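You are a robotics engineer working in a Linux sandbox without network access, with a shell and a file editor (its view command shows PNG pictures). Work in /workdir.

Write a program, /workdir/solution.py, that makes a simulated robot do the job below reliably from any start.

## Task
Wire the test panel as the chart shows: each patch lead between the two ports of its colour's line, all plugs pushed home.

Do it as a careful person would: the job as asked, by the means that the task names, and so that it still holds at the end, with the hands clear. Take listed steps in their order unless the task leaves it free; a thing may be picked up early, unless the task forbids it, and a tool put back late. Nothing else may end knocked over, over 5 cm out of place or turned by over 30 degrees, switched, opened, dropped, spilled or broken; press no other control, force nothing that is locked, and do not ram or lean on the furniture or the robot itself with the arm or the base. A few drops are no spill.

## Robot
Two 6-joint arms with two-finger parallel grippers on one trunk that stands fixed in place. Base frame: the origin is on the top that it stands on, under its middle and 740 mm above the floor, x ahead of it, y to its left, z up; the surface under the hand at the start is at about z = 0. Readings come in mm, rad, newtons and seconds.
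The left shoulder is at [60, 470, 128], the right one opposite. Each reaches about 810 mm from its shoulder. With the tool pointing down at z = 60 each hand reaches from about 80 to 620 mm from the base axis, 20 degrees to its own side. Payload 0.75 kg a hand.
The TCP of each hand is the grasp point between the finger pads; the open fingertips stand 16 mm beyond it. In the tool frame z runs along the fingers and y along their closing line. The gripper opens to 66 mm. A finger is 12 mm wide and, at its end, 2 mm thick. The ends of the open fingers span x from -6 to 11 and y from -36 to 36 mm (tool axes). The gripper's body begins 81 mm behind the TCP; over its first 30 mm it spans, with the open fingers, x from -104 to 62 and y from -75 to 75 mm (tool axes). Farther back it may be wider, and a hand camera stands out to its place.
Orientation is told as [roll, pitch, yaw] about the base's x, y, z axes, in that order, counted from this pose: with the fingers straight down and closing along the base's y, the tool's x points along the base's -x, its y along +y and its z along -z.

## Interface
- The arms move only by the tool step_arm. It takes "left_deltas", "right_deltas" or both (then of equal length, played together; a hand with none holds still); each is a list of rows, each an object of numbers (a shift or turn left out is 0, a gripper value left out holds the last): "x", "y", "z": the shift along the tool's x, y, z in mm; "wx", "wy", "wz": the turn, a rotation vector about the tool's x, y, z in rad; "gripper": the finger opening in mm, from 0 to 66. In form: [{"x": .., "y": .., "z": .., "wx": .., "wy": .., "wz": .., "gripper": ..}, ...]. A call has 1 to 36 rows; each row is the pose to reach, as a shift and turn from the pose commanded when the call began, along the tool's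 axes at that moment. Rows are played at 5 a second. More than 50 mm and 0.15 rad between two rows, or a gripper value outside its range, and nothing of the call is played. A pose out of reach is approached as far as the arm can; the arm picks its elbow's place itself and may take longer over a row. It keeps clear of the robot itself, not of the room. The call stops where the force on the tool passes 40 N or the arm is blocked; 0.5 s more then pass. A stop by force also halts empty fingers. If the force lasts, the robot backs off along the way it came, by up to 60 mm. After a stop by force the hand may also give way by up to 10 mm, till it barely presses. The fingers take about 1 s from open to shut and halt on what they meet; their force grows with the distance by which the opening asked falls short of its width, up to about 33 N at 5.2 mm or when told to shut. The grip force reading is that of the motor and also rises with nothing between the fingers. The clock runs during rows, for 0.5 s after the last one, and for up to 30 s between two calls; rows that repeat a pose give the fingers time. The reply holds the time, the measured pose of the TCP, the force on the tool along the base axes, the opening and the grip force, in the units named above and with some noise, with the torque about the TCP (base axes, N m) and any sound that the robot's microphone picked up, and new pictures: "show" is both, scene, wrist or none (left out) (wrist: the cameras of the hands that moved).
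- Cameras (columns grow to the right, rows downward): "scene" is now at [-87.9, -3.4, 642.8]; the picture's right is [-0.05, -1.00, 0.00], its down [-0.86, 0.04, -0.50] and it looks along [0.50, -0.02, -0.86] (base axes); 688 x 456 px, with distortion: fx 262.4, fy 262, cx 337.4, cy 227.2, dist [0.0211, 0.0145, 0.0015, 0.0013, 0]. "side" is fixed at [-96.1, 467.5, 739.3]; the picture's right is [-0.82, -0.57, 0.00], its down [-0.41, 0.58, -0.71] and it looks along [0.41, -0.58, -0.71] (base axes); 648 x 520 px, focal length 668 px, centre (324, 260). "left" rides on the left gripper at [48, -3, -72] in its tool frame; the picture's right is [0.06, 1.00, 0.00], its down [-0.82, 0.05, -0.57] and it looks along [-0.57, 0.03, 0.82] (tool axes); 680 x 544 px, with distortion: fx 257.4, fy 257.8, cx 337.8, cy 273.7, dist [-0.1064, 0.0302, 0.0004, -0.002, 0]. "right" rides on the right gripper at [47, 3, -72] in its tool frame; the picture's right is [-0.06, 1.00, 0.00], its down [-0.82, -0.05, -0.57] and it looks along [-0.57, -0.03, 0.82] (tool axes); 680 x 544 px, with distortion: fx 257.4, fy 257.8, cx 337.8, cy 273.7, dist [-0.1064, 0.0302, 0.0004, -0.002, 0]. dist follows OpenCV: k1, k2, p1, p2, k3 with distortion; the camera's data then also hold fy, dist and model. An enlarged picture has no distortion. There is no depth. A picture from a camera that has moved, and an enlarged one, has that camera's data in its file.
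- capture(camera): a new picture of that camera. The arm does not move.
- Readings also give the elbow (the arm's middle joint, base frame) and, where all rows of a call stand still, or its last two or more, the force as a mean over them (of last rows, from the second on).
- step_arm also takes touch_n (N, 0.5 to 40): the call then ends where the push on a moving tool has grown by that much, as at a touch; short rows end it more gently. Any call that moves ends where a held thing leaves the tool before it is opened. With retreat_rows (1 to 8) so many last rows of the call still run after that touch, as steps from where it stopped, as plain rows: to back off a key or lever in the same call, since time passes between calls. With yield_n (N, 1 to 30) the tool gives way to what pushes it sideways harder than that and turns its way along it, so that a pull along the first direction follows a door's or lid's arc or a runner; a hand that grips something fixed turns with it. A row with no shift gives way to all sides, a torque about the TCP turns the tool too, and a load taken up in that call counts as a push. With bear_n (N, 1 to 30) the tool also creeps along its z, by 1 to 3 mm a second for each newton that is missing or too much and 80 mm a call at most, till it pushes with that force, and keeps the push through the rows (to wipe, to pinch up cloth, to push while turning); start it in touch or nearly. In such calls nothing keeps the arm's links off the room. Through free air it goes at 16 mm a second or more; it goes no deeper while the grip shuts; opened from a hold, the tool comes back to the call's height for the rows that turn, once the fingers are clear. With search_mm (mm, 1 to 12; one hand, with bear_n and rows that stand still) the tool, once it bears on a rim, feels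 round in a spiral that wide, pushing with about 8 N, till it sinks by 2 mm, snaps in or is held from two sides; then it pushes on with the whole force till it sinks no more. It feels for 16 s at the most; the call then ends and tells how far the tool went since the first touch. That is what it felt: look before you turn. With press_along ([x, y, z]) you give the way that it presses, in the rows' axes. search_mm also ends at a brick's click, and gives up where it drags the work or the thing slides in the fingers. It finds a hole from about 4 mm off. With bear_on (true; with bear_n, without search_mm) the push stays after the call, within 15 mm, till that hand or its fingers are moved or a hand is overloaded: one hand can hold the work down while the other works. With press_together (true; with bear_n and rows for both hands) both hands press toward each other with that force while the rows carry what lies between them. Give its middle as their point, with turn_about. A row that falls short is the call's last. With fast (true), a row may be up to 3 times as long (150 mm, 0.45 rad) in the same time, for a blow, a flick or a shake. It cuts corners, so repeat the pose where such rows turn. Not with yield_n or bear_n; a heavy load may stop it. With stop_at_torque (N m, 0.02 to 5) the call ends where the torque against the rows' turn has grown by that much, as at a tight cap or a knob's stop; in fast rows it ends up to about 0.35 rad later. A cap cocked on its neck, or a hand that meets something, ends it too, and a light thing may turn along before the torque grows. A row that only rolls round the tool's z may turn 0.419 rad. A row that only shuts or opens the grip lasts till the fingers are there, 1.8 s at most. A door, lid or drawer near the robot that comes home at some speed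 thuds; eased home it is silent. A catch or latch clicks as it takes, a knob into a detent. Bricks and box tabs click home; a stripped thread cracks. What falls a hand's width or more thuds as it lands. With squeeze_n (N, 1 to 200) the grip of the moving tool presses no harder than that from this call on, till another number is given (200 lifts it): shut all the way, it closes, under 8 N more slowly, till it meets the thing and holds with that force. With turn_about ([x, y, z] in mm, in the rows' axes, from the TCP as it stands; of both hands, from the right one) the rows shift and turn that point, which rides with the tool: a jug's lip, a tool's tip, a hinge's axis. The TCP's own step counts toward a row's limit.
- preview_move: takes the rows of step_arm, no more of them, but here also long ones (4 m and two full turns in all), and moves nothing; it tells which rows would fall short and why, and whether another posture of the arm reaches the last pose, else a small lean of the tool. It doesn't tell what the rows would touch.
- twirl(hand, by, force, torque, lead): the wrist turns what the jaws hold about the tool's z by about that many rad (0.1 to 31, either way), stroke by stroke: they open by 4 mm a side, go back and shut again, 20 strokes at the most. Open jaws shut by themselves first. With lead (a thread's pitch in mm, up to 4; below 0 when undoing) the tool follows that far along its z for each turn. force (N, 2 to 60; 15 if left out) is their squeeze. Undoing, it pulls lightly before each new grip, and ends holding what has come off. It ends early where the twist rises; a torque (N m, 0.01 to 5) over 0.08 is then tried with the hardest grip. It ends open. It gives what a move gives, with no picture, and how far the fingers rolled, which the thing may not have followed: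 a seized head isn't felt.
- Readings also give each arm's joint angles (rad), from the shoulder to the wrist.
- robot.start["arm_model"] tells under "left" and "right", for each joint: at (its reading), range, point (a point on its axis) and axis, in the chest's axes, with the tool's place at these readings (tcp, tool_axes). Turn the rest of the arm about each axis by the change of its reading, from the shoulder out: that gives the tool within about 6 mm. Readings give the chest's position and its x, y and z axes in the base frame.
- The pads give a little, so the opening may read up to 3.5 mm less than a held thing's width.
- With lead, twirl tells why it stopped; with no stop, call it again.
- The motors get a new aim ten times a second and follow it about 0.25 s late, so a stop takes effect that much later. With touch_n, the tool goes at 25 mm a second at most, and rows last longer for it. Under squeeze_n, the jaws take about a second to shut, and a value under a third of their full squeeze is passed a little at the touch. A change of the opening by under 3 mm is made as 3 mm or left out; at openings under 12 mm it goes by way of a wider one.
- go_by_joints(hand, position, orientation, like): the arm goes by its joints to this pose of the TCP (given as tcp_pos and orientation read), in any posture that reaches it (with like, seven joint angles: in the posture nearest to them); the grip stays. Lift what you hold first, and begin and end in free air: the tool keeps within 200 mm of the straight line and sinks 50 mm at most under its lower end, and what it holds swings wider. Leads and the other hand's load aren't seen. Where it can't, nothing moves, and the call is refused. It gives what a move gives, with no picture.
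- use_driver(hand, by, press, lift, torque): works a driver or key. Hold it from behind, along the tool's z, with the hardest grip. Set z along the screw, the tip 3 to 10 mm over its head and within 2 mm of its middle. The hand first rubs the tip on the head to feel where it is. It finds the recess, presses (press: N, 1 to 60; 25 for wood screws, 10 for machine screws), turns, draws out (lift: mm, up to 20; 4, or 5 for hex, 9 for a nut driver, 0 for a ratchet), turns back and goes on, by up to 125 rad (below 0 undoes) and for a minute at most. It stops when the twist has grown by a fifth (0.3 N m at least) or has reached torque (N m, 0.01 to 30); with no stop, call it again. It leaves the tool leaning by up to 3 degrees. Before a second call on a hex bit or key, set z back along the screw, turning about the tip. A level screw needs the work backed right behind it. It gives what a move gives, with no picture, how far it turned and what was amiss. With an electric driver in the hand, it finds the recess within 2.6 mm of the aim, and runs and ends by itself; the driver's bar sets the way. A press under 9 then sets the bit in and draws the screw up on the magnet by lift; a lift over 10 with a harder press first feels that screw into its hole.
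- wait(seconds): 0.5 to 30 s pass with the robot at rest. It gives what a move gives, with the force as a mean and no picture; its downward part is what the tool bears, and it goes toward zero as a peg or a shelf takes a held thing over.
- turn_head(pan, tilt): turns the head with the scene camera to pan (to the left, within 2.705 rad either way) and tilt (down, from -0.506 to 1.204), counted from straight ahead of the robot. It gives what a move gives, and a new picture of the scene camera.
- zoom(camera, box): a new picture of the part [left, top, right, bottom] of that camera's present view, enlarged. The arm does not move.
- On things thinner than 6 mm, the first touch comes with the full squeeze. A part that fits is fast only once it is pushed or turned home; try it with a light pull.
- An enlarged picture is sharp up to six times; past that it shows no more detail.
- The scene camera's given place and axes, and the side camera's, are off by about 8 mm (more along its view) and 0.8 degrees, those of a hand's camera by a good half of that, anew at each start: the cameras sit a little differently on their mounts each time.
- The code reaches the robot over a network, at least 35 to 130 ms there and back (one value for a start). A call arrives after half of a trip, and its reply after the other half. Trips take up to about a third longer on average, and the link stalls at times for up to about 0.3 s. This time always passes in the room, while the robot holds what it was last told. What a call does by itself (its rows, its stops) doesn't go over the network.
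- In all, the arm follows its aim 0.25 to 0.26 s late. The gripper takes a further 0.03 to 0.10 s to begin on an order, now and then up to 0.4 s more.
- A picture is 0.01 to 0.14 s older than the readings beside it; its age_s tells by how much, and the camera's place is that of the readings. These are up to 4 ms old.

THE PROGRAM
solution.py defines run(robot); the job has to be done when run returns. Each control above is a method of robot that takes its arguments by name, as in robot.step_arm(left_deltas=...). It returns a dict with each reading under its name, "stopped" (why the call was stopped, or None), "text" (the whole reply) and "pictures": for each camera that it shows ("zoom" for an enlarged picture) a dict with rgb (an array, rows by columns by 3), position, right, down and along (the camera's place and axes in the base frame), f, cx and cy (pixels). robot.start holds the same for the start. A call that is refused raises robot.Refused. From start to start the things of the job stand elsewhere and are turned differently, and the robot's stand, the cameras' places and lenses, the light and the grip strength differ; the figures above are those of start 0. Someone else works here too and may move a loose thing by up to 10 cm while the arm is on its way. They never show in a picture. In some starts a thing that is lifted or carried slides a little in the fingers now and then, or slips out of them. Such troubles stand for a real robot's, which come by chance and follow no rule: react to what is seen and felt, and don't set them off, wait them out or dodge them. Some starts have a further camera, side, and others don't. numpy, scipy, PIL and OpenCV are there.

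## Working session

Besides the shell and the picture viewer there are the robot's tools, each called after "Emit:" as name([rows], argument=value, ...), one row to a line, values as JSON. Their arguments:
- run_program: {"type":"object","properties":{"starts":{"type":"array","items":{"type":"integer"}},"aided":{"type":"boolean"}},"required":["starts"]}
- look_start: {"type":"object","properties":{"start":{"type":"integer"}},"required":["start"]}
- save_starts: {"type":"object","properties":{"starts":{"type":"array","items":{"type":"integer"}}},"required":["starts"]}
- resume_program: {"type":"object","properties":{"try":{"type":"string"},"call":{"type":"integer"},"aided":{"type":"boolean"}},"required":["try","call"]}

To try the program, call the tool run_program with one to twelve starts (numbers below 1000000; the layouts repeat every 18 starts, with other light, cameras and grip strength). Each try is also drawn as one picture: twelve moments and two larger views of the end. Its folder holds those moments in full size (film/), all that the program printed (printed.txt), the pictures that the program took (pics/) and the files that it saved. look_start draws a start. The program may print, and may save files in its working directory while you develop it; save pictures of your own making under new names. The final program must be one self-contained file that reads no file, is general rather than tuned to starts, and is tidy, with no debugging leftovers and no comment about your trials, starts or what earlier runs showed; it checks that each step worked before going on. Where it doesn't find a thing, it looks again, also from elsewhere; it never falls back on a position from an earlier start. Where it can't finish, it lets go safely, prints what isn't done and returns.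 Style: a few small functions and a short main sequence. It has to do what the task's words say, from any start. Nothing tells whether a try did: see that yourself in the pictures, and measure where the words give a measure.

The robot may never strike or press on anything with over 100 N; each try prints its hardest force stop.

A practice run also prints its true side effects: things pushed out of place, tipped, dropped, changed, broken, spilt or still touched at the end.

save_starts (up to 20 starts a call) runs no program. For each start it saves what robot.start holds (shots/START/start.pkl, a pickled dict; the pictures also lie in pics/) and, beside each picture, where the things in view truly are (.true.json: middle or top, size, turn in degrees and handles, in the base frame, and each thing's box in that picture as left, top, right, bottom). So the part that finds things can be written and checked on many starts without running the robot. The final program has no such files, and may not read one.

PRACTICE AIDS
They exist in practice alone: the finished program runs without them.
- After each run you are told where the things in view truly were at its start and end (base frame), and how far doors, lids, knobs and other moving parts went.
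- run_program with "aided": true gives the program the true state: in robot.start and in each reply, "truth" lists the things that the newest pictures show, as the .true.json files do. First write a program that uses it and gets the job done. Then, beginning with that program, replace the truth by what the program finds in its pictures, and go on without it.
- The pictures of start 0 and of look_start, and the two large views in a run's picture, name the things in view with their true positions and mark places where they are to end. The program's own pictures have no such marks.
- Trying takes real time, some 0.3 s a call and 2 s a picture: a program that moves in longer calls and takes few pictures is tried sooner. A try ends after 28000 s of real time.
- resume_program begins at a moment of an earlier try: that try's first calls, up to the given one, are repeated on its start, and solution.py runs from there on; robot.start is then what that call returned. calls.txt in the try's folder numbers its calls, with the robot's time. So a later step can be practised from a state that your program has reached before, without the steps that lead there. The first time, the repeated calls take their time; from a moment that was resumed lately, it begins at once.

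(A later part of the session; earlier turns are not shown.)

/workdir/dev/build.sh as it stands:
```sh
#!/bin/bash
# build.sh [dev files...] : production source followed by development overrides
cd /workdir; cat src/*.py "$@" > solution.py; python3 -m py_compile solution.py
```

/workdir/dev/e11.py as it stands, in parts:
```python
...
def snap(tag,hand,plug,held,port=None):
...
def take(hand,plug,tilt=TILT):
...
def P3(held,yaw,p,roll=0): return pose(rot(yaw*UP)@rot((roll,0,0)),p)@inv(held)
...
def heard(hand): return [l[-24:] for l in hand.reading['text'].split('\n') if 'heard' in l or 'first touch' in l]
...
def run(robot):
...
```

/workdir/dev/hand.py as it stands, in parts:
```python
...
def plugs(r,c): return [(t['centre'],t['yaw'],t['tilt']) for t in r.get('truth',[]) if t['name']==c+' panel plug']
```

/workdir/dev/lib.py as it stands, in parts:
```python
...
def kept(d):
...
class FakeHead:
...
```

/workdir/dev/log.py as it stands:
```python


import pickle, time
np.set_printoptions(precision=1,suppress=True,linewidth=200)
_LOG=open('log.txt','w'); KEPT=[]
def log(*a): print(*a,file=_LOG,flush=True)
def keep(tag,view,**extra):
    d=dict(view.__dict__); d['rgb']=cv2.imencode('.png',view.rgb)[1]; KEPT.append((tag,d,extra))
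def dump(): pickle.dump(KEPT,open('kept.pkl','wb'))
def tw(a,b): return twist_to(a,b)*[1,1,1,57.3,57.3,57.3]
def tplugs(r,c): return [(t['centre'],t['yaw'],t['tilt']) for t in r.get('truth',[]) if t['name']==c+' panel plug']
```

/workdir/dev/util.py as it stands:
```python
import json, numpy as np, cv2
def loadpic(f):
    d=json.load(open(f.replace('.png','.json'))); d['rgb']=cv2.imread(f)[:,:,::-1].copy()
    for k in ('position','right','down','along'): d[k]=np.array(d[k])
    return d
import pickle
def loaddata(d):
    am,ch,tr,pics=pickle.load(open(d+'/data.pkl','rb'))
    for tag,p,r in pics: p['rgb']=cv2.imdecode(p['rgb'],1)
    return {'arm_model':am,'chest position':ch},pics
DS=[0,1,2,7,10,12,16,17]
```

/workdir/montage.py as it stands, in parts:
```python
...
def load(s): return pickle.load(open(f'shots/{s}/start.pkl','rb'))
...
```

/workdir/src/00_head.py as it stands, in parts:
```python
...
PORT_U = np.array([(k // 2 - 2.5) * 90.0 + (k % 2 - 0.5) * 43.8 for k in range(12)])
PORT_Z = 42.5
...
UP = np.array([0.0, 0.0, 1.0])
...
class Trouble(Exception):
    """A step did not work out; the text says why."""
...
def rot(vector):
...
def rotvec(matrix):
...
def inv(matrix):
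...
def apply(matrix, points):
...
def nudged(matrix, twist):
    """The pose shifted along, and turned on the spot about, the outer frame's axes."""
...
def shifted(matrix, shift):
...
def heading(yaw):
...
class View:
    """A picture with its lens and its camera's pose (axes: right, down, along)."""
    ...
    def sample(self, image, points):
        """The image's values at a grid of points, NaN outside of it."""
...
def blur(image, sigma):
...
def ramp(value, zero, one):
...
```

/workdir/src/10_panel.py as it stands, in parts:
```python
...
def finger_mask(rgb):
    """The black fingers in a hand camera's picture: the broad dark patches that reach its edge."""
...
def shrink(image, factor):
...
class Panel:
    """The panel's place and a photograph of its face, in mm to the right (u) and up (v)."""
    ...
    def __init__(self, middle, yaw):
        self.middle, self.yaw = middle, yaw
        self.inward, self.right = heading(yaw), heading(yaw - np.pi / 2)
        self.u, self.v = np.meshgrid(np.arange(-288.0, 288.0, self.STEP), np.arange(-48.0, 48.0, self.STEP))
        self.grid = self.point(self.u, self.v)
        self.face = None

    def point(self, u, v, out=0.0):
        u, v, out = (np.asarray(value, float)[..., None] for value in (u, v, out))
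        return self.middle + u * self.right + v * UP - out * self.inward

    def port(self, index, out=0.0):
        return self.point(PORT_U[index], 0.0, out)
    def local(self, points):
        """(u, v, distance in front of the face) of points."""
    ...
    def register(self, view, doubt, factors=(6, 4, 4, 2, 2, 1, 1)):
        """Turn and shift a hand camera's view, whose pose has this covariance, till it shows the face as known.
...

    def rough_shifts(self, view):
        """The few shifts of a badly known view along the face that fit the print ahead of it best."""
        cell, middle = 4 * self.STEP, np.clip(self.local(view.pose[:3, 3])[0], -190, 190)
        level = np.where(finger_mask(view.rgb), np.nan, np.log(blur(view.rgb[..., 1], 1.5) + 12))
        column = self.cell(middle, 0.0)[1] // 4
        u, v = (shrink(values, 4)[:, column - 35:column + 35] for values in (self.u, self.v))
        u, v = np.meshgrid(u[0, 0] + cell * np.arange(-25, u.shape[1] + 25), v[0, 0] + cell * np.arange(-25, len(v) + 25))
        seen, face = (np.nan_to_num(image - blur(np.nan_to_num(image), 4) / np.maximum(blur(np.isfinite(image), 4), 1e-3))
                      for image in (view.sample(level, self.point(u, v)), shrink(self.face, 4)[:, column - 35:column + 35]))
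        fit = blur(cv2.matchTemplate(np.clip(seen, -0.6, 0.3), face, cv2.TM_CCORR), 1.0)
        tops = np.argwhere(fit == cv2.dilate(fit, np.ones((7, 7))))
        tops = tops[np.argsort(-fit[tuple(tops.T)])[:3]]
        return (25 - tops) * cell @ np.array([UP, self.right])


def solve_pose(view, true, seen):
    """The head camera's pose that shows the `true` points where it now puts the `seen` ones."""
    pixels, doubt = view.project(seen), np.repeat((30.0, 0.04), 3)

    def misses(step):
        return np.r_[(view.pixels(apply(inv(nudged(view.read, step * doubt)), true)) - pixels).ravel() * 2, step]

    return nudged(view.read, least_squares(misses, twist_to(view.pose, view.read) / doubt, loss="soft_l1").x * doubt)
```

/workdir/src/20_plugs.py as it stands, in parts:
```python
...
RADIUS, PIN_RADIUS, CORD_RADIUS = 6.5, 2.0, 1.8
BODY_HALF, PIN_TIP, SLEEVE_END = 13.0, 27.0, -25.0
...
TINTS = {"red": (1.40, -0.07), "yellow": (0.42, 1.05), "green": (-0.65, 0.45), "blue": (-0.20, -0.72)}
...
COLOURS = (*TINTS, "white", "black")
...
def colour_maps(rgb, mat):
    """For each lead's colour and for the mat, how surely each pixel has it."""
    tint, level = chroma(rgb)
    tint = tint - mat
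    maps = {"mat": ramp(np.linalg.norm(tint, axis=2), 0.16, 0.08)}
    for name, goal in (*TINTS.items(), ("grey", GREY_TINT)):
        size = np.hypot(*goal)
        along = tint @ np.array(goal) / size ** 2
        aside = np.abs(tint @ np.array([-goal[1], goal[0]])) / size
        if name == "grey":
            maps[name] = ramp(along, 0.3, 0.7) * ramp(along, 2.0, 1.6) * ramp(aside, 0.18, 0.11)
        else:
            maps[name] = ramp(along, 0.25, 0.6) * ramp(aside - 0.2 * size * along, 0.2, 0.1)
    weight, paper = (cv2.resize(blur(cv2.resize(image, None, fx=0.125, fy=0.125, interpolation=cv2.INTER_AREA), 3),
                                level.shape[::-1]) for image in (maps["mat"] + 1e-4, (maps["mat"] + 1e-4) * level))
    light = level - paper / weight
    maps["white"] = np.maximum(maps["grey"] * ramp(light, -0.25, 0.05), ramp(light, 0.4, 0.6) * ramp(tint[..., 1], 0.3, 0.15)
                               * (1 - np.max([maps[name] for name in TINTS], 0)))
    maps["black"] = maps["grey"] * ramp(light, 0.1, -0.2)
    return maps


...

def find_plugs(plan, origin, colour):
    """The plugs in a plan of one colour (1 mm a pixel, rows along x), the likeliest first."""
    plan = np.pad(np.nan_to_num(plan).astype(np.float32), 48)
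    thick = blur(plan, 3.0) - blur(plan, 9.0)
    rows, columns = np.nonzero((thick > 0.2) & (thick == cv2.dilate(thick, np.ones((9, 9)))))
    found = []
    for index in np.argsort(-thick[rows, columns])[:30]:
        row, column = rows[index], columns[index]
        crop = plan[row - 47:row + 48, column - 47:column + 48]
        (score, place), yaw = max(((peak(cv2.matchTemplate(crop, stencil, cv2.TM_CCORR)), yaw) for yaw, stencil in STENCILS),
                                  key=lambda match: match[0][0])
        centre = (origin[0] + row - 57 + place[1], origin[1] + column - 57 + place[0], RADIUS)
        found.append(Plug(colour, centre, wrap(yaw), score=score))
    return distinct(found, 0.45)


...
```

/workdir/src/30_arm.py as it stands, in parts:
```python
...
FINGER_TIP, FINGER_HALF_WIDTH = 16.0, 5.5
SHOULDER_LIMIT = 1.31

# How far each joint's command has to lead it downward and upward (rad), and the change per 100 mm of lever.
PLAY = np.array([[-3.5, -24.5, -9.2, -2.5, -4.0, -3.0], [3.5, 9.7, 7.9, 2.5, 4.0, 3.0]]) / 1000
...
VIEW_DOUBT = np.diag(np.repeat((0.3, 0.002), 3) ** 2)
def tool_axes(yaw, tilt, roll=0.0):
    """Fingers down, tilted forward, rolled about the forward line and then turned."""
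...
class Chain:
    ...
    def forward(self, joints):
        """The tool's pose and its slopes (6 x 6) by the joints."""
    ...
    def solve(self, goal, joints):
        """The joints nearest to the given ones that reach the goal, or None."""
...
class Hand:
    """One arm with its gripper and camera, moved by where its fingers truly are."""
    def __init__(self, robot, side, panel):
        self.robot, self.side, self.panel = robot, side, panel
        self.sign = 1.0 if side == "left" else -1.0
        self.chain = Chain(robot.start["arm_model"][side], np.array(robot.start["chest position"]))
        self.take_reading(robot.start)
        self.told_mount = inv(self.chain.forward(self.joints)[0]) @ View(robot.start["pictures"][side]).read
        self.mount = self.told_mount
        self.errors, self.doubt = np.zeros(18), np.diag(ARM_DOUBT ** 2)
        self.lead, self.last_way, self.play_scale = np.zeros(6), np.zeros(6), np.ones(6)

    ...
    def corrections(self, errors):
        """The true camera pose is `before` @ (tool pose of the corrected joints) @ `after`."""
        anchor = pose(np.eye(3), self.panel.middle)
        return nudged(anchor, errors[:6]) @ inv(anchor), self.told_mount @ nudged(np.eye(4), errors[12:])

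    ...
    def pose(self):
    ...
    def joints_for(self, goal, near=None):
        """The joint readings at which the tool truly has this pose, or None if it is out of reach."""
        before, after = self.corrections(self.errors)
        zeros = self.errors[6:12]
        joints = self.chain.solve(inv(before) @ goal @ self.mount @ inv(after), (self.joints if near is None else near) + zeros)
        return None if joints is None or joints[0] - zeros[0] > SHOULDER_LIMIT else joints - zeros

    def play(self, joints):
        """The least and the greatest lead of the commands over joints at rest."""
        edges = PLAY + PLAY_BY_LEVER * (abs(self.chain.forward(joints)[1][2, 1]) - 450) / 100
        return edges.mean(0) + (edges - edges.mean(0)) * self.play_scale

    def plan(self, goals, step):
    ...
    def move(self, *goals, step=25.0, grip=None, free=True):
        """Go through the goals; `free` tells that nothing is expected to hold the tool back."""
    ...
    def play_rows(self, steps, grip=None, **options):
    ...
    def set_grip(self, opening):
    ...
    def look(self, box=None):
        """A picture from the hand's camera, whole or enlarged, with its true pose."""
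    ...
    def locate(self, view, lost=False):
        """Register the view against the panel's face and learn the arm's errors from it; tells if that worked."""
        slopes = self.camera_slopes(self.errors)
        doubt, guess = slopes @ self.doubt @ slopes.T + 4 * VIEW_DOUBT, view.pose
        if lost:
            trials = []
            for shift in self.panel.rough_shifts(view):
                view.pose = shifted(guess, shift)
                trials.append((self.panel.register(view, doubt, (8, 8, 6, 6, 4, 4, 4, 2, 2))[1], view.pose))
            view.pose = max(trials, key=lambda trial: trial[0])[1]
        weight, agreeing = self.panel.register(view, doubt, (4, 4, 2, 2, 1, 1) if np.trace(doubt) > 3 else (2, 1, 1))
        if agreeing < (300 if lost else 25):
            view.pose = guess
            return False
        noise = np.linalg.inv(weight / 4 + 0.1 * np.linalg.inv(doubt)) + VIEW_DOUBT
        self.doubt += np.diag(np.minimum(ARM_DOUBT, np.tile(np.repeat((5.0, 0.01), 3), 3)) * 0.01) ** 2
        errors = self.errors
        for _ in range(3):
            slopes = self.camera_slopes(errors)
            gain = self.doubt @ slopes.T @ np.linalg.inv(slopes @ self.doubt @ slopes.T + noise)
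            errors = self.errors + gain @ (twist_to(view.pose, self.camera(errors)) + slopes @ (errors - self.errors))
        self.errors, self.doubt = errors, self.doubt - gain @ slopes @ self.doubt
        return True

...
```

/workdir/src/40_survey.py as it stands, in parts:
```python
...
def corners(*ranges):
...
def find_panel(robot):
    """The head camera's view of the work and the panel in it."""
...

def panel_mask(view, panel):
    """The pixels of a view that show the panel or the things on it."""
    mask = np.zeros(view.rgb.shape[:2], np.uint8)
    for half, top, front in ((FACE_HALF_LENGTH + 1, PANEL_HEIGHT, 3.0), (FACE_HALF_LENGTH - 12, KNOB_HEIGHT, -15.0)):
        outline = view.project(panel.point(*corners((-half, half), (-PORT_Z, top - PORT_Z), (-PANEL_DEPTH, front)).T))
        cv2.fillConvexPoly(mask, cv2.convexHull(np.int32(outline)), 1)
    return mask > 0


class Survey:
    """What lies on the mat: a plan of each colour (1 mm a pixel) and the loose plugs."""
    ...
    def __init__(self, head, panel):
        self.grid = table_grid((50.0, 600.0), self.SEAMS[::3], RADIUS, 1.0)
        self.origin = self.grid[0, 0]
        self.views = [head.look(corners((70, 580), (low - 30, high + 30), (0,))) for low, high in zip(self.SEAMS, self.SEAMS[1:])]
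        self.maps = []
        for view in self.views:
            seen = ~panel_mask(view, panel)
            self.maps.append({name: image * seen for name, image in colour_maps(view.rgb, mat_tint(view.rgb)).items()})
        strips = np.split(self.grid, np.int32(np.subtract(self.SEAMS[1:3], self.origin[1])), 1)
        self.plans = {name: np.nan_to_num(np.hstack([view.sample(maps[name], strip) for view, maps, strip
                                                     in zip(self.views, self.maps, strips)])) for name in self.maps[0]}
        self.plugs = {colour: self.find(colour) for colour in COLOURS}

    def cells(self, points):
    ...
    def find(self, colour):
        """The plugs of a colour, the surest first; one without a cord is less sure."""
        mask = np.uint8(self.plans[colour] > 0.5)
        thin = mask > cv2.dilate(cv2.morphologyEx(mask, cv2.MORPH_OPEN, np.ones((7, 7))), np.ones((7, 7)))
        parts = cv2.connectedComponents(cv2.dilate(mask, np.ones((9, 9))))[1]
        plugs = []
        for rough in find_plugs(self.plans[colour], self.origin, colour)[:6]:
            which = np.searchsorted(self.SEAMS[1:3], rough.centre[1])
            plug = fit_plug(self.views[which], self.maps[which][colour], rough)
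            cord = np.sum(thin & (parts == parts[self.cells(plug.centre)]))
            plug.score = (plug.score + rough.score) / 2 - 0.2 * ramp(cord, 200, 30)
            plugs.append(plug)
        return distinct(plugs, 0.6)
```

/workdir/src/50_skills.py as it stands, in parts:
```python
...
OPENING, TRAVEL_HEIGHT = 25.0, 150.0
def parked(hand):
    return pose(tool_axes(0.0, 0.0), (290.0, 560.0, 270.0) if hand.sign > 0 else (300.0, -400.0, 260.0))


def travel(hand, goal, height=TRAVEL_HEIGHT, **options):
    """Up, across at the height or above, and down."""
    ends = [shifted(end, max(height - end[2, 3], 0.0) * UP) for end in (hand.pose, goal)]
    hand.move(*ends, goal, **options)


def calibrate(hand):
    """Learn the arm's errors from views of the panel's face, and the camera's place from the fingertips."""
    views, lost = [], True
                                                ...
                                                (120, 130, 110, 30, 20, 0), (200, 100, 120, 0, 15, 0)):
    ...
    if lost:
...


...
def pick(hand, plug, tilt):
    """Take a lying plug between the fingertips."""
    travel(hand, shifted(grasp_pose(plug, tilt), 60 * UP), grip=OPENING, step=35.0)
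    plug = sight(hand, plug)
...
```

View /workdir/view/a.png

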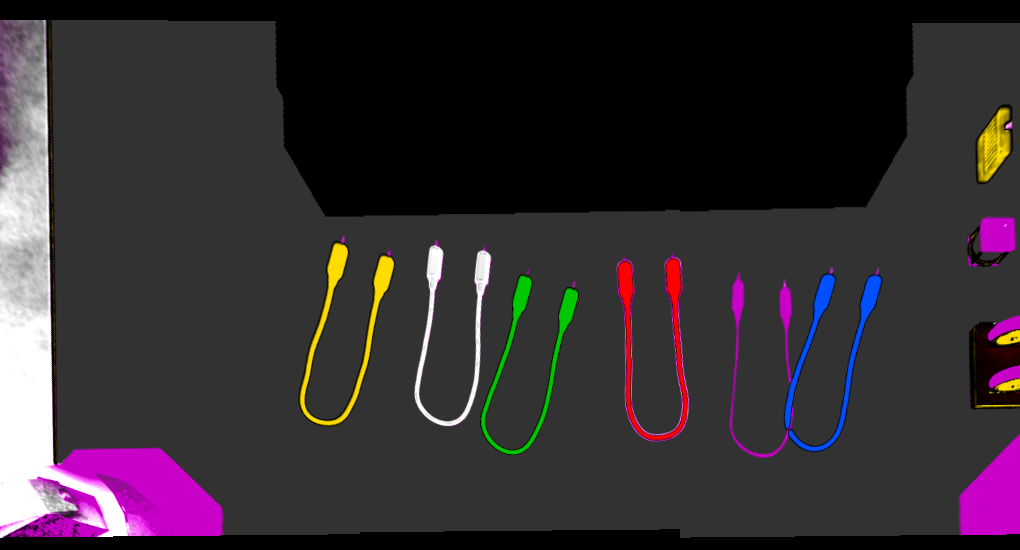

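View /workdir/view/b.png

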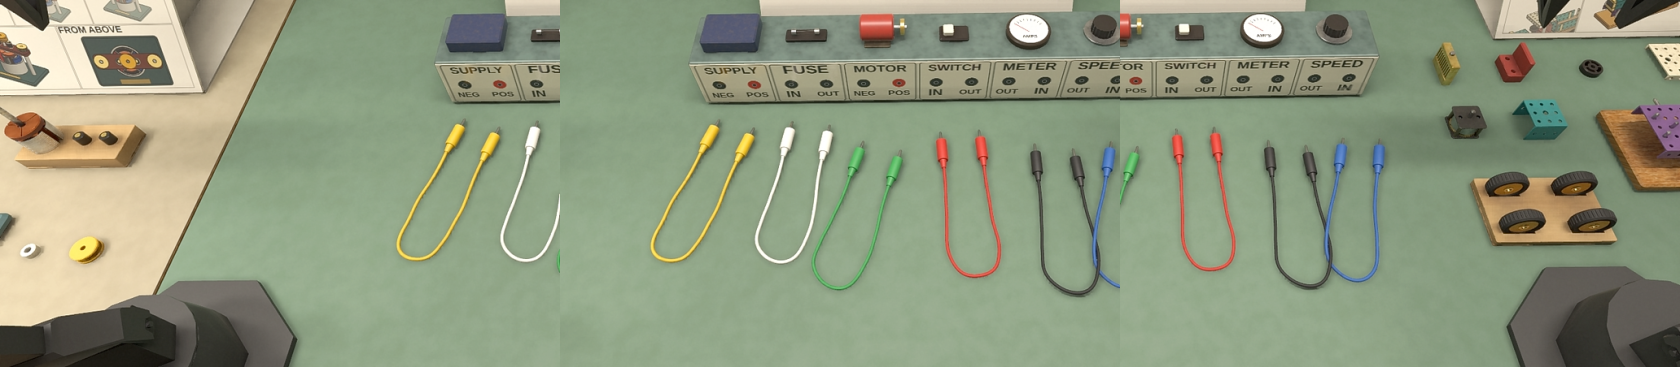

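View /workdir/view/c.png

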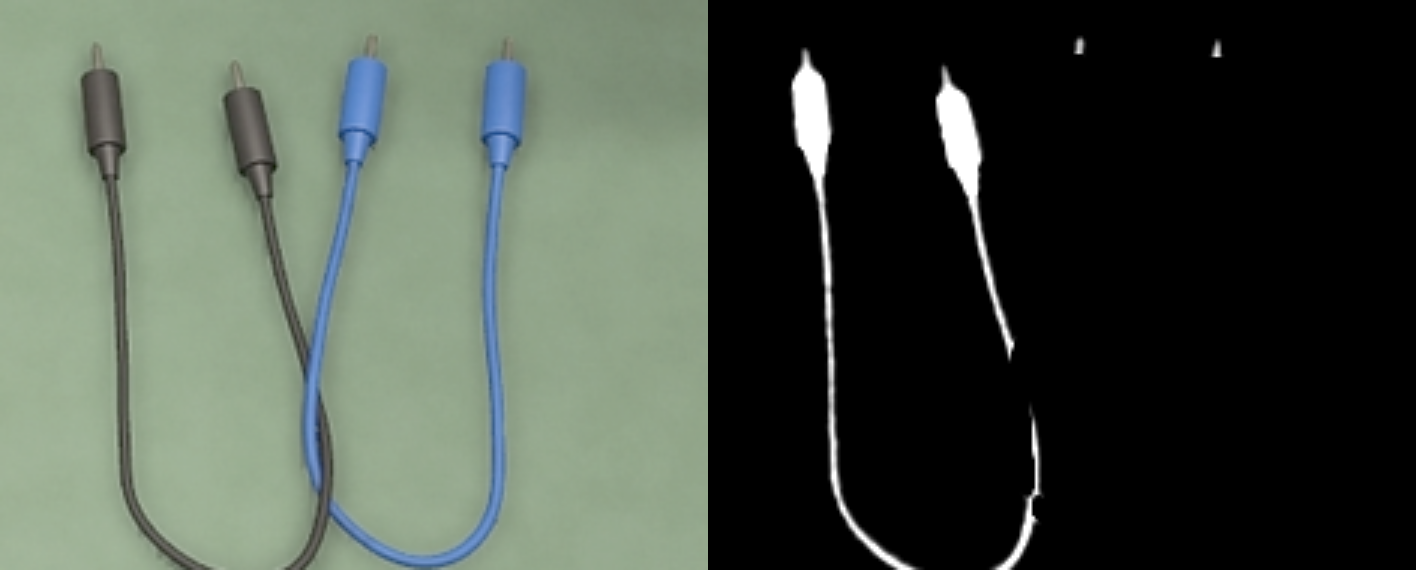

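```bash
cd /workdir; python3 - <<'E'
p='src/20_plugs.py'; s=open(p).read()
s=s.replace('''    maps["white"] = np.maximum(maps["grey"] * ramp(light, -0.25, 0.05), ramp(light, 0.4, 0.6) * ramp(tint[..., 1], 0.3, 0.15)
                               * (1 - np.max([maps[name] for name in TINTS], 0)))
    maps["black"] = maps["grey"] * ramp(light, 0.1, -0.2)
    return maps
''','''    grey, plain = maps.pop("grey"), 1 - np.max([maps[name] for name in TINTS], 0)
    maps["white"] = np.maximum(grey * ramp(light, -0.25, 0.05), ramp(light, 0.4, 0.6) * ramp(tint[..., 1], 0.3, 0.15) * plain)
    dark = grey * ramp(light, 0.1, -0.2)
    maps["black"] = np.maximum(dark, cv2.dilate(dark, np.ones((5, 5))) * ramp(light, -0.2, -0.5) * plain)
    return maps
''')
open(p,'w').write(s)
p='src/40_survey.py'; s=open(p).read()
s=s.replace('''        self.plugs = {colour: self.find(colour) for colour in COLOURS}
''','''        self.on_mat = blur(self.plans["mat"], 20) > 0.3
        self.plugs = {colour: self.find(colour) for colour in COLOURS}
''').replace("find_plugs(self.plans[colour], self.origin, colour)[:6]","find_plugs(self.plans[colour] * self.on_mat, self.origin, colour)[:4]")
s=s.replace('''def panel_mask(''','''def follow_panel(head, panel):
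    """Find the panel's face again, for the panel may have slid on the mat."""
    view = head.look(panel.point(*corners((-380, 380), (-45, 45), (-100, 100)).T))
    fixed, lever = view.pose, view.pose[:3, 3] - panel.middle
    motions = np.array([[4, 0, 0, 0, 0, 0], [0, 4, 0, 0, 0, 0], 0.02 * np.r_[np.cross(UP, lever), UP]])
    doubt = motions.T @ motions + VIEW_DOUBT / 400
    if panel.register(view, doubt, (8, 6, 4, 4, 2, 2))[1] < 300:
        trials = []
        for ahead, turn in itertools.product(np.arange(-100, 101, 25), np.radians(np.arange(-24, 25, 3))):
            view.pose = nudged(fixed, np.r_[rot(turn * UP) @ lever - lever + ahead * panel.inward, turn * UP])
            score, shift = panel.rough_shifts(view, 0.0, 260, 110)[0]
            trials.append((score, shifted(view.pose, shift - panel.inward * shift[2] * (lever @ panel.inward) / lever[2] - shift[2] * UP)))
        view.pose = max(trials, key=lambda trial: trial[0])[1]
        if panel.register(view, doubt, (8, 8, 6, 6, 4, 4, 2, 2))[1] < 300:
            raise Trouble("the panel's face is hidden")
    motion = fixed @ inv(view.pose)
    panel.place(np.r_[apply(motion, panel.middle)[:2], PORT_Z], panel.yaw + rotvec(motion[:3, :3])[2])


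def panel_mask(''')
open(p,'w').write(s)
p='src/10_panel.py'; s=open(p).read()
s=s.replace('''        self.middle, self.yaw = middle, yaw
        self.inward, self.right = heading(yaw), heading(yaw - np.pi / 2)
        self.u, self.v = np.meshgrid(np.arange(-288.0, 288.0, self.STEP), np.arange(-48.0, 48.0, self.STEP))
        self.grid = self.point(self.u, self.v)
        self.face = None
''','''        self.u, self.v = np.meshgrid(np.arange(-288.0, 288.0, self.STEP), np.arange(-48.0, 48.0, self.STEP))
        self.face = None
        self.place(middle, yaw)

    def place(self, middle, yaw):
        self.middle, self.yaw = middle, yaw
        self.inward, self.right = heading(yaw), heading(yaw - np.pi / 2)
        self.grid = self.point(self.u, self.v)
''')
a=s.index('    def rough_shifts'); b=s.index('def solve_pose')
s=s[:a]+'''    def rough_shifts(self, view, middle, half, reach):
        """The few shifts of a badly known view along the face that fit this part of the print best, with their scores."""
        cell, margin = 4 * self.STEP, int(reach / 4 / self.STEP)
        level = np.where(finger_mask(view.rgb), np.nan, np.log(blur(view.rgb[..., 1], 1.0) + 12))
        part = slice(self.cell(middle - half, 0.0)[1], self.cell(middle + half, 0.0)[1])
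        u, v, face = (shrink(values[:, part], 4) for values in (self.u, self.v, self.face))
        u, v = np.meshgrid(u[0, 0] + cell * np.arange(-margin, u.shape[1] + margin), v[0, 0] + cell * np.arange(-25, len(v) + 25))
        seen, face = (np.nan_to_num(image - blur(np.nan_to_num(image), 4) / np.maximum(blur(np.isfinite(image), 4), 1e-3))
                      for image in (view.sample(level, self.point(u, v)), face))
        fit = blur(cv2.matchTemplate(np.clip(seen, -0.6, 0.3), face, cv2.TM_CCORR), 1.0)
        tops = np.argwhere(fit == cv2.dilate(fit, np.ones((7, 7))))
        tops = tops[np.argsort(-fit[tuple(tops.T)])[:3]]
        return list(zip(fit[tuple(tops.T)], ((25, margin) - tops) * cell @ np.array([UP, self.right])))


'''+s[b:]
open(p,'w').write(s)
p='src/30_arm.py'; s=open(p).read()
s=s.replace("for shift in self.panel.rough_shifts(view):","for _, shift in self.panel.rough_shifts(view, np.clip(self.panel.local(guess[:3, 3])[0], -190, 190), 70, 50):")
s=s.replace("anchor = pose(np.eye(3), self.panel.middle)","anchor = pose(np.eye(3), WORK_MIDDLE)")
s=s.replace("SHOULDER_LIMIT = 1.31\n","SHOULDER_LIMIT = 1.31\nWORK_MIDDLE = np.array([400.0, 0.0, PORT_Z])\n")
open(p,'w').write(s)
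E
python3 - <<'E'
import sys; sys.path.insert(0,'dev'); from lib import *
K=kept('runs/014_start12'); P=K[0][1]
V=[v for t,v,e in K if t=='survey']
for i in range(0,len(V),3):
    t=time.time(); S=Survey(FakeHead(V[i:i+3]),P); print(round(time.time()-t,1),{c[:3]:[(*p.centre[:2].round().astype(int).tolist(),float(round(p.score,2))) for p in S.plugs[c]] for c in COLOURS})
E
```

```text
4.2 {'red': [(322, -94, 0.97), (319, -46, 0.97)], 'yel': [(326, 196, 0.97), (338, 242, 0.97)], 'gre': [(293, 11, 0.96), (306, 57, 0.96)], 'blu': [(307, -245, 0.98), (306, -291, 0.98)], 'whi': [(336, 145, 0.94), (331, 97, 0.92), (164, 538, 0.81)], 'bla': [(140, 493, 0.99), (302, -158, 0.98), (295, -206, 0.98), (78, 376, 0.95)]}
4.1 {'red': [(322, -44, 0.98), (322, -94, 0.97)], 'yel': [(326, 196, 0.97), (338, 242, 0.97)], 'gre': [(293, 11, 0.96), (306, 57, 0.96)], 'blu': [(307, -245, 0.98), (306, -291, 0.98)], 'whi': [(336, 145, 0.94), (331, 97, 0.92), (164, 538, 0.81)], 'bla': [(140, 493, 0.98), (302, -158, 0.98), (295, -206, 0.98), (78, 376, 0.95)]}
3.9 {'red': [(322, -44, 0.98), (322, -94, 0.97)], 'yel': [(326, 196, 0.97), (338, 242, 0.97)], 'gre': [(293, 11, 0.96), (306, 57, 0.96)], 'blu': [(307, -245, 0.98), (306, -291, 0.98)], 'whi': [(336, 145, 0.94), (331, 97, 0.92), (164, 538, 0.81)], 'bla': [(140, 492, 0.99), (302, -158, 0.98), (295, -206, 0.98), (78, 376, 0.95)]}
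3.9 {'red': [(322, -44, 0.98), (322, -94, 0.97)], 'yel': [(326, 196, 0.97), (338, 242, 0.97)], 'gre': [(293, 11, 0.97), (306, 57, 0.96)], 'blu': [(307, -245, 0.98), (306, -291, 0.98)], 'whi': [(336, 145, 0.94), (331, 97, 0.92), (164, 539, 0.81)], 'bla': [(140, 492, 0.98), (302, -158, 0.98), (295, -206, 0.98), (78, 373, 0.94)]}
3.8 {'red': [(322, -44, 0.98), (322, -94, 0.97)], 'yel': [(326, 196, 0.97), (338, 242, 0.97)], 'gre': [(306, 57, 0.96), (293, 11, 0.96)], 'blu': [(333, -239, 0.92)], 'whi': [(336, 145, 0.94), (331, 97, 0.92), (164, 538, 0.81)], 'bla': [(302, -159, 0.98), (140, 491, 0.98), (78, 376, 0.95), (314, -199, 0.93)]}
3.8 {'red': [(322, -44, 0.98), (322, -94, 0.97)], 'yel': [(326, 196, 0.97), (338, 242, 0.97)], 'gre': [(293, 11, 0.96), (306, 57, 0.96)], 'blu': [(327, -164, 0.65)], 'whi': [(336, 145, 0.94), (331, 97, 0.92), (164, 539, 0.81)], 'bla': [(140, 493, 0.98), (314, -144, 0.94), (78, 374, 0.93), (140, -439, 0.73)]}
3.6 {'red': [(322, -94, 0.97), (321, -47, 0.83)], 'yel': [(326, 196, 0.97), (338, 242, 0.97)], 'gre': [(275, -36, 0.93)], 'blu': [(336, -166, 0.64), (381, -174, 0.6)], 'whi': [(336, 145, 0.94), (331, 97, 0.9), (164, 538, 0.81)], 'bla': [(140, 492, 0.97), (324, -146, 0.95), (78, 376, 0.94), (343, -181, 0.88)]}
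3.7 {'red': [(322, -94, 0.97), (321, -47, 0.83)], 'yel': [(326, 196, 0.97), (338, 242, 0.97)], 'gre': [(275, -36, 0.93)], 'blu': [(336, -166, 0.64), (381, -174, 0.6)], 'whi': [(336, 145, 0.94), (331, 97, 0.9), (164, 538, 0.81), (219, 539, 0.79)], 'bla': [(140, 493, 0.96), (324, -146, 0.95), (78, 374, 0.91), (343, -181, 0.88)]}
```

```bash
cd /workdir; python3 - <<'E'
p='src/20_plugs.py'; s=open(p).read()
s=s.replace('''def find_plugs(plan, origin, colour):
    """The plugs in a plan of one colour (1 mm a pixel, rows along x), the likeliest first."""
    plan = np.pad(np.nan_to_num(plan).astype(np.float32), 48)
    thick = blur(plan, 3.0) - blur(plan, 9.0)
    rows, columns = np.nonzero((thick > 0.2) & (thick == cv2.dilate(thick, np.ones((9, 9)))))
''','''def find_plugs(plan, mat, origin, colour):
    """The plugs in a plan of one colour (1 mm a pixel, rows along x) that lie on the mat, the likeliest first."""
    plan, mat = (np.pad(np.nan_to_num(image).astype(np.float32), 48) for image in (plan, mat))
    thick, around = blur(plan, 3.0), cv2.blur(plan, (41, 41))
    rows, columns = np.nonzero((thick > 0.62) & (around < 0.5) & (cv2.blur(mat, (61, 61)) > 0.25)
                               & (thick == cv2.dilate(thick, np.ones((9, 9)))))
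''')
open(p,'w').write(s)
p='src/40_survey.py'; s=open(p).read()
s=s.replace('''        self.on_mat = blur(self.plans["mat"], 20) > 0.3
''','').replace("find_plugs(self.plans[colour] * self.on_mat, self.origin, colour)[:4]",'find_plugs(self.plans[colour], self.plans["mat"], self.origin, colour)[:4]')
open(p,'w').write(s)
E
python3 - <<'E'
import sys; sys.path.insert(0,'dev'); from lib import *
K=kept('runs/014_start12'); P=K[0][1]
V=[v for t,v,e in K if t=='survey']
for i in range(0,len(V),9):
    t=time.time(); S=Survey(FakeHead(V[i:i+3]),P); print(round(time.time()-t,1),{c[:3]:[(*p.centre[:2].round().astype(int).tolist(),float(round(p.score,2))) for p in S.plugs[c]] for c in COLOURS})
import cProfile,pstats
cProfile.run('Survey(FakeHead(V[:3]),P)','/tmp/p'); pstats.Stats('/tmp/p').sort_stats('cumtime').print_stats(9)
# follow_panel on middle survey views (cover only part of the face)
for i in range(1,len(V),3):
    Q=Panel(P.middle.copy(),P.yaw); Q.face=P.face
    import copy
    v=copy.copy(V[i]); t=time.time()
    try: follow_panel(FakeHead([v]),Q); print(Q.middle-P.middle,np.degrees(Q.yaw-P.yaw),round(time.time()-t,1))
    except Trouble as e: print(e)
E
```

```text
1.5 {'red': [(322, -94, 0.97), (319, -46, 0.97)], 'yel': [(326, 196, 0.97), (338, 242, 0.97)], 'gre': [(293, 11, 0.96), (306, 57, 0.96)], 'blu': [(307, -245, 0.98), (306, -291, 0.98)], 'whi': [(336, 145, 0.94), (331, 97, 0.92)], 'bla': [(302, -158, 0.99), (295, -206, 0.98), (276, -439, 0.72)]}
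1.5 {'red': [(322, -44, 0.98), (322, -94, 0.97)], 'yel': [(326, 196, 0.97), (338, 242, 0.97)], 'gre': [(293, 11, 0.97), (306, 57, 0.96)], 'blu': [(307, -245, 0.98), (306, -291, 0.98)], 'whi': [(336, 145, 0.94), (331, 97, 0.92)], 'bla': [(302, -158, 0.99), (295, -206, 0.98), (276, -439, 0.72)]}
1.6 {'red': [(322, -94, 0.97), (321, -47, 0.83)], 'yel': [(326, 196, 0.97), (338, 242, 0.97)], 'gre': [(275, -36, 0.93)], 'blu': [(336, -166, 0.64), (381, -174, 0.61)], 'whi': [(336, 145, 0.94), (331, 97, 0.9)], 'bla': [(324, -146, 0.95), (343, -181, 0.88), (276, -439, 0.72), (361, -415, 0.69)]}
Sat Dec 26 17:38:59 2026    /tmp/p

         644416 function calls in 1.648 seconds

   Ordered by: cumulative time
   List reduced from 237 to 9 due to restriction <9>

   ncalls  tottime  percall  cumtime  percall filename:lineno(function)
        1    0.000    0.000    1.648    1.648 {built-in method builtins.exec}
        1    0.001    0.001    1.648    1.648 <string>:1(<module>)
        1    0.011    0.011    1.646    1.646 /workdir/src/40_survey.py:74(__init__)
        6    0.011    0.002    1.278    0.213 /workdir/src/40_survey.py:91(find)
       17    0.002    0.000    0.628    0.037 /workdir/src/20_plugs.py:117(fit_plug)
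        6    0.006    0.001    0.625    0.104 /workdir/src/20_plugs.py:100(find_plugs)


[0.29 0.24 0.  ] 0.00561850998019792 0.1
[0.29 0.24 0.  ] 0.004933606168035556 0.1
[0.3  0.24 0.  ] 0.005238183410695286 0.1
[0.3  0.24 0.  ] 0.005650052319522692 0.1
[ 9.95 -1.57  0.  ] 2.1115036544418326 0.1
[10.05 -1.56  0.  ] 2.125670427985029 0.1
[15.58 -2.61  0.  ] 3.363774716157828 0.1
[15.57 -2.61  0.  ] 3.3639354831167756 0.1
```

```bash
cd /workdir; cat >> dev/lib.py <<'E'
class FakeRobot:
    def __init__(s,n=0): s.start=pickle.load(open(f'/workdir/shots/{n}/start.pkl','rb'))
E
python3 - <<'E'
import sys; sys.path.insert(0,'dev'); from lib import *
P=Panel(np.array([420.,0,42.5]),0.); h=Hand(FakeRobot(),'left',P)
print(h.chain.range)
for roll in (0,-15,-30,-45):
  for y in (0,-40,-70,-90,-110,-130,-150):
    g=pose(tool_axes(0,np.radians(20),np.radians(roll)),(410,y,54))
    q=h.joints_for(g)
    if q is not None:
        J=h.chain.forward(q)[1]*np.repeat((1,200.),3)[:,None]; print(roll,y,q,np.linalg.svd(J)[1][-1].round())
for yaw in (-170,-135,-100,-90,90,100,135,170):
    print(yaw,h.joints_for(pose(tool_axes(np.radians(yaw),np.radians(10)),(300,100,54))))
for roll in (0,-20,-40,-60):
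  for z in (150,250,350):
    for tilt in (20,): print(roll,z,[h.joints_for(pose(tool_axes(0,np.radians(tilt),np.radians(roll)),(300,y,z))) is not None for y in (50,0,-50,-100,-150)])
E
```

```text
[[-3.05  3.05]
 [-1.82  1.22]
 [ 0.03  3.11]
 [-3.05  3.05]
 [-1.83  2.2 ]
 [-3.05  3.05]]
0 0 [ 1.03  0.78  0.98 -0.32  1.21  1.12] 59.0
0 -40 [ 1.07  0.98  0.6  -0.31  1.39  1.09] 33.0
-15 0 [ 0.98  0.63  1.29 -0.2   0.83  1.13] 74.0
-15 -40 [ 1.02  0.75  1.05 -0.2   0.94  1.16] 64.0
-15 -70 [ 1.05  0.88  0.82 -0.2   1.05  1.16] 49.0
-15 -90 [ 1.07  0.99  0.6  -0.2   1.16  1.16] 33.0
-30 0 [0.93 0.53 1.52 0.02 0.47 1.01] 48.0
-30 -40 [ 0.98  0.64  1.34 -0.04  0.55  1.09] 57.0
-30 -70 [ 1.01  0.72  1.17 -0.06  0.63  1.14] 64.0
-30 -90 [ 1.03  0.79  1.05 -0.08  0.69  1.16] 65.0
-30 -110 [ 1.05  0.87  0.9  -0.09  0.76  1.18] 56.0
-30 -130 [ 1.06  0.97  0.71 -0.09  0.85  1.2 ] 43.0
-30 -150 [ 1.08  1.13  0.38 -0.09  1.01  1.2 ] 17.0
-45 0 [0.87 0.5  1.7  0.97 0.2  0.13] 17.0
-45 -40 [0.93 0.59 1.54 0.61 0.22 0.53] 20.0
-45 -70 [0.97 0.66 1.4  0.39 0.26 0.77] 25.0
-45 -90 [0.99 0.71 1.31 0.28 0.29 0.9 ] 29.0
-45 -110 [1.01 0.77 1.2  0.2  0.34 1.  ] 35.0
-45 -130 [1.03 0.83 1.07 0.13 0.4  1.07] 41.0
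-45 -150 [1.05 0.91 0.93 0.08 0.46 1.13] 48.0
-170 [ 0.93  0.44  1.55  0.16  1.23 -2.1 ]
-135 [ 0.92  0.38  1.65  0.19  1.09 -1.53]
-100 [ 0.94  0.33  1.74  0.15  0.96 -0.89]
-90 [ 0.95  0.31  1.76  0.13  0.93 -0.69]
90 [ 1.04  0.49  1.48 -0.09  1.33  2.63]
100 [ 1.02  0.5   1.46 -0.06  1.35  2.79]
135 None
170 None
0 150 [True, True, True, False, False]
0 250 [True, True, False, False, False]
0 350 [False, False, False, False, False]
-20 150 [True, True, True, True, False]
-20 250 [True, True, True, False, False]
-20 350 [True, True, False, False, False]
-40 150 [True, True, True, True, True]
-40 250 [True, True, True, True, True]
-40 350 [True, True, True, True, False]
-60 150 [True, True, True, False, True]
-60 250 [True, True, True, True, True]
-60 350 [True, True, True, True, True]
```

```bash
cd /workdir; python3 - <<'E'
p='src/30_arm.py'; s=open(p).read()
s=s.replace('''        return None if joints is None or joints[0] - zeros[0] > SHOULDER_LIMIT else joints - zeros
''','''        return None if joints is None or joints[0] - zeros[0] > SHOULDER_LIMIT else joints - zeros

    def reaches(self, goal, elbow=0.5):
        """Whether the pose is within reach with the elbow still this far bent and the wrist not straight."""
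        joints = self.joints_for(goal, self.rest)
        return joints is not None and joints[2] > elbow and joints[4] > 0.25
''').replace("        self.mount = self.told_mount\n","        self.mount, self.rest = self.told_mount, self.joints\n")
open(p,'w').write(s)
p='src/50_skills.py'; s=open(p).read()
a=s.index('def travel'); b=s.index('def calibrate')
s=s[:a]+'''def travel(hand, goal, **options):
    """Up, across and down again, the crossing as high as the arm reaches."""
    def raised(end):
        options = (shifted(end, max(height - end[2, 3], 0.0) * UP) for height in (150.0, 120.0, 95.0))
        return next(filter(hand.reaches, options), end)

    hand.move(raised(hand.pose), raised(goal), goal, step=35.0, **options)


'''+s[b:]
s=s.replace("grip=OPENING, step=35.0)","grip=OPENING)").replace("(290.0, 560.0, 270.0)","(310.0, 550.0, 270.0)")
open(p,'w').write(s)
E
cat > dev/e12.py <<'E'
def hang(hand,plug,T,Q):
    robot=hand.robot
    plug,held=take(hand,plug)
    def high(p): return next(g for g in (P3(held,0,p,-hand.sign*np.radians(r)) for r in (0,20,30,40,50)) if hand.reaches(g))
    hand.move(high((300,plug.centre[1],200)),high((300,plug.centre[1],350)),step=20); film(robot,'up'); log('  up',tplugs(robot.capture(camera='scene'),plug.colour),hand.pose[:3,3])
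    hand.move(high((330,T[1],350)),high((T[0]+20,T[1],350)),step=20); film(robot,'over'); snap('hang',hand,plug,held); log('  over',tplugs(robot.capture(camera='scene'),plug.colour),hand.pose[:3,3])
    for p in ((T[0]+20,T[1],310),(T[0]-40,T[1],265),(T[0]-110,T[1],170),(T[0]-110,Q[1],120)):
        hand.move(high(p),step=15); film(robot,str(p)); log('  ',p,tplugs(robot.capture(camera='scene'),plug.colour))
    put(hand,held,Q); film(robot,'laid')
def film(robot,tag): keep('film',View(robot.capture(camera='scene')['pictures']['scene']),name=tag)
def put(hand,held,p,yaw=0):
    hand.move(P3(held,yaw,(*p,50)),step=20); hand.move(P3(held,yaw,(*p,RADIUS+2)),step=8,free=False); hand.set_grip(OPENING)
    hand.move(shifted(hand.pose,60*UP),step=15); travel(hand,parked(hand))
def plug_in(hand,plug,port,roll,variant,up):
    P=hand.panel; plug,held=take(hand,plug); roll=np.radians(roll)*hand.sign
    def at(out): return P3(held,P.yaw,P.port(port,out+PIN_TIP),roll)
    def tip(tag,note=''):
        r=hand.reading; v=hand.look(); g=v.pose; W,n=P.register(v,np.diag(np.repeat((3,.02),3)**2))
        tr=[t for t in tplugs(hand.reading,plug.colour) if t[0][2]>35]
        log('  ',tag,n,'tip',P.local(apply(v.pose@inv(hand.mount)@held,[PIN_TIP,0,0]))-[PORT_U[port],0,0],'off',tw(v.pose,g)[:3],'F',r.get(hand.side+'_mean force'),note,sorted(tr,key=lambda t:abs(t[0][1]-P.port(port)[1]))[:1])
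    for out in (90,70,50):
        if hand.reaches(shifted(at(out),30*UP)): break
    hand.move(shifted(at(out),30*UP),step=20); hand.move(shifted(at(40),10*UP),step=12); snap('far',hand,plug,held,port)
    for out in (22,12,8,5,2):
        hand.move(at(out),step=6); v=hand.look(); g=v.pose; ok=hand.locate(v); e=P.local(apply(hand.pose@held,[PIN_TIP,0,0]))-[PORT_U[port],0,0]
        if out in (12,2): snap('near%d'%out,hand,plug,held,port)
    log('  port',port,'variant',variant,up,'tip',e)
    def way(up): return hand.pose[:3,:3].T@(P.inward+up*UP)
    def said(): return heard(hand),(hand.reading['stopped'] or '')[30:60]
    hand.play_rows(np.zeros((3,6)),bear_n=10,search_mm=3,press_along=[float(a) for a in way(0)]); hand.lead=np.zeros(6)
    tip('searched',said()); snap('searched',hand,plug,held,port)
    if variant=='rim':
        hand.set_grip(18); tip('let go'); d=-(BODY_HALF+8)
        hand.move(at(-10-d),step=6); hand.move(at(-10-d),step=6); hand.set_grip(0); hand.set_grip(0); tip('on sleeve',hand.width); snap('sleeve',hand,plug,held,port)
    cmd=hand.chain.forward(hand.joints+hand.lead)[0]; total=np.zeros(3); w=way(up)
    for k in range(14):
        d=w*(8 if k==0 else 4); total+=d; cmd=cmd@pose(np.eye(3),d); hand.play_rows([np.r_[d,0,0,0]]*4); r=hand.reading
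        KEPT.append(('push',dict(side=hand.side,port=port,joints=hand.joints,cmd=hand.chain.solve(cmd,hand.joints),J=hand.chain.forward(hand.joints)[1],F=r.get(hand.side+'_mean force'),f=r[hand.side+'_wrist_force'],M=r[hand.side+'_ft_torque']),{}))
        note=said(); tip('push%d'%(8+4*k),note)
        if note[0] or note[1] or -r[hand.side+'_wrist_force'][0]>33: break
    snap('pushed',hand,plug,held,port)
    if not note[1]: hand.play_rows([np.r_[-total*.4,0,0,0],np.r_[-total*.75,0,0,0]])
    hand.lead=np.zeros(6); hand.set_grip(OPENING); tip('open'); snap('open',hand,plug,held,port)
    hand.move(shifted(hand.pose,-6*P.inward+45*UP),step=10); snap('left',hand,plug,held,port)
    travel(hand,parked(hand))
def run(robot):
  try:
    P0=Panel(np.array([400.,0,42.5]),0.); hands=[Hand(robot,s,P0) for s in ('left','right')]
    for h in hands: h.move(parked(h),step=35)
    head,P=find_panel(robot); follow_panel(head,P)
    for h in hands: h.panel=P; calibrate(h); log(h.side,h.errors[:3],np.degrees(h.errors[6:12]),tw(h.mount,h.told_mount))
    KEPT.append(('panel',dict(middle=P.middle,yaw=P.yaw,face=P.face),{})); log(P.middle)
    L,R=hands
    def relay(hand,plug,p): plug,held=take(hand,plug); put(hand,held,p)
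    for colour,hand,side,act,*args in (('red',L,1,hang,(440,410),(400,365)),('black',R,1,relay,(310,-45)),('black',L,1,hang,(440,495),(400,450)),
          ('blue',R,-1,plug_in,10,0,'grip',0),('blue',R,-1,plug_in,9,0,'grip',.25),('green',R,-1,plug_in,11,0,'rim',.1),('green',R,-1,plug_in,7,0,'grip',.12),
          ('white',L,-1,plug_in,8,-35,'grip',.12),('white',L,-1,plug_in,5,0,'rim',.12),('yellow',L,-1,plug_in,6,-15,'grip',.25),('yellow',L,-1,plug_in,3,0,'grip',0),
          ('red',L,-1,plug_in,2,0,'rim',.2),('red',L,-1,plug_in,1,0,'grip',.2),('black',L,-1,plug_in,4,0,'grip',.35),('black',L,-1,plug_in,0,0,'grip',.1)):
        follow_panel(head,P); S=Survey(head,P); log(P.middle,round(np.degrees(P.yaw),2),{c:[(p.centre[:2].round().tolist(),round(np.degrees(p.yaw)),float(round(p.score,2))) for p in S.plugs[c]] for c in (colour,)})
        for v in S.views: keep('survey',v)
        try: act(hand,max([p for p in S.plugs[colour][:2] if p.score>.8],key=lambda p:side*p.centre[1]),*args)
        except (Trouble,ValueError) as e:
            log('TROUBLE',e); hand.set_grip(OPENING); travel(hand,parked(hand))
  finally: dump()
E
dev/build.sh dev/log.py dev/e11.py dev/e12.py
```

```text
(no output)
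```

Emit:
run_program(starts=[12], aided=true)

```text
start 12: the program ran to its end; ended at 902 s after 807 calls; force stops 6, the hardest at 47 N; side effects: none; picture: runs/015_start12/film.png
truly, at the start (base frame, mm): red patch lead middle [228.0, -67.0, 3.0]; red panel plug middle [324.0, -38.0, 7.0], turned -87.0 degrees; red panel plug middle [326.0, -86.0, 7.0], turned -87.0 degrees; yellow patch lead middle [249.0, 252.0, 3.0]; yellow panel plug middle [348.0, 248.0, 7.0], turned -106.0 degrees; yellow panel plug middle [335.0, 202.0, 7.0], turned -106.0 degrees; green patch lead middle [214.0, 69.0, 3.0]; green panel plug middle [313.0, 65.0, 7.0], turned -106.0 degrees; green panel plug middle [299.0, 19.0, 7.0], turned -106.0 degrees; blue patch lead middle [214.0, -234.0, 4.0]; blue panel plug middle [308.0, -237.0, 6.0], turned -108.0 degrees; blue panel plug middle [306.0, -283.0, 7.0], turned -106.0 degrees; white patch lead middle [244.0, 140.0, 3.0]; white panel plug middle [343.0, 151.0, 7.0], turned -97.0 degrees; white panel plug middle [337.0, 104.0, 7.0], turned -97.0 degrees; black patch lead middle [205.0, -173.0, 4.0]
truly, at the end (base frame, mm): red patch lead middle [311.0, 240.0, 4.0]; red panel plug middle [409.0, 196.0, 31.0], turned 76.0 degrees; red panel plug middle [369.0, 346.0, 7.0], turned 134.0 degrees; yellow patch lead middle [323.0, 35.0, 22.0]; yellow panel plug middle [415.0, 103.0, 42.0], turned -90.0 degrees; yellow panel plug middle [410.0, -33.0, 42.0], turned -91.0 degrees; green patch lead middle [332.0, -168.0, 26.0]; green panel plug middle [415.0, -77.0, 42.0], turned -90.0 degrees; green panel plug middle [415.0, -257.0, 42.0], turned -90.0 degrees; blue patch lead middle [316.0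, -199.0, 12.0]; blue panel plug middle [393.0, -228.0, 7.0], turned -128.0 degrees; blue panel plug middle [414.0, -213.0, 42.0], turned -90.0 degrees; white patch lead middle [309.0, -75.0, 15.0]; white panel plug middle [388.0, 9.0, 7.0], turned -68.0 degrees; white panel plug middle [409.0, -123.0, 41.0], turned -91.0 degrees; black patch lead middle [333.0, 149.0, 38.0]
```

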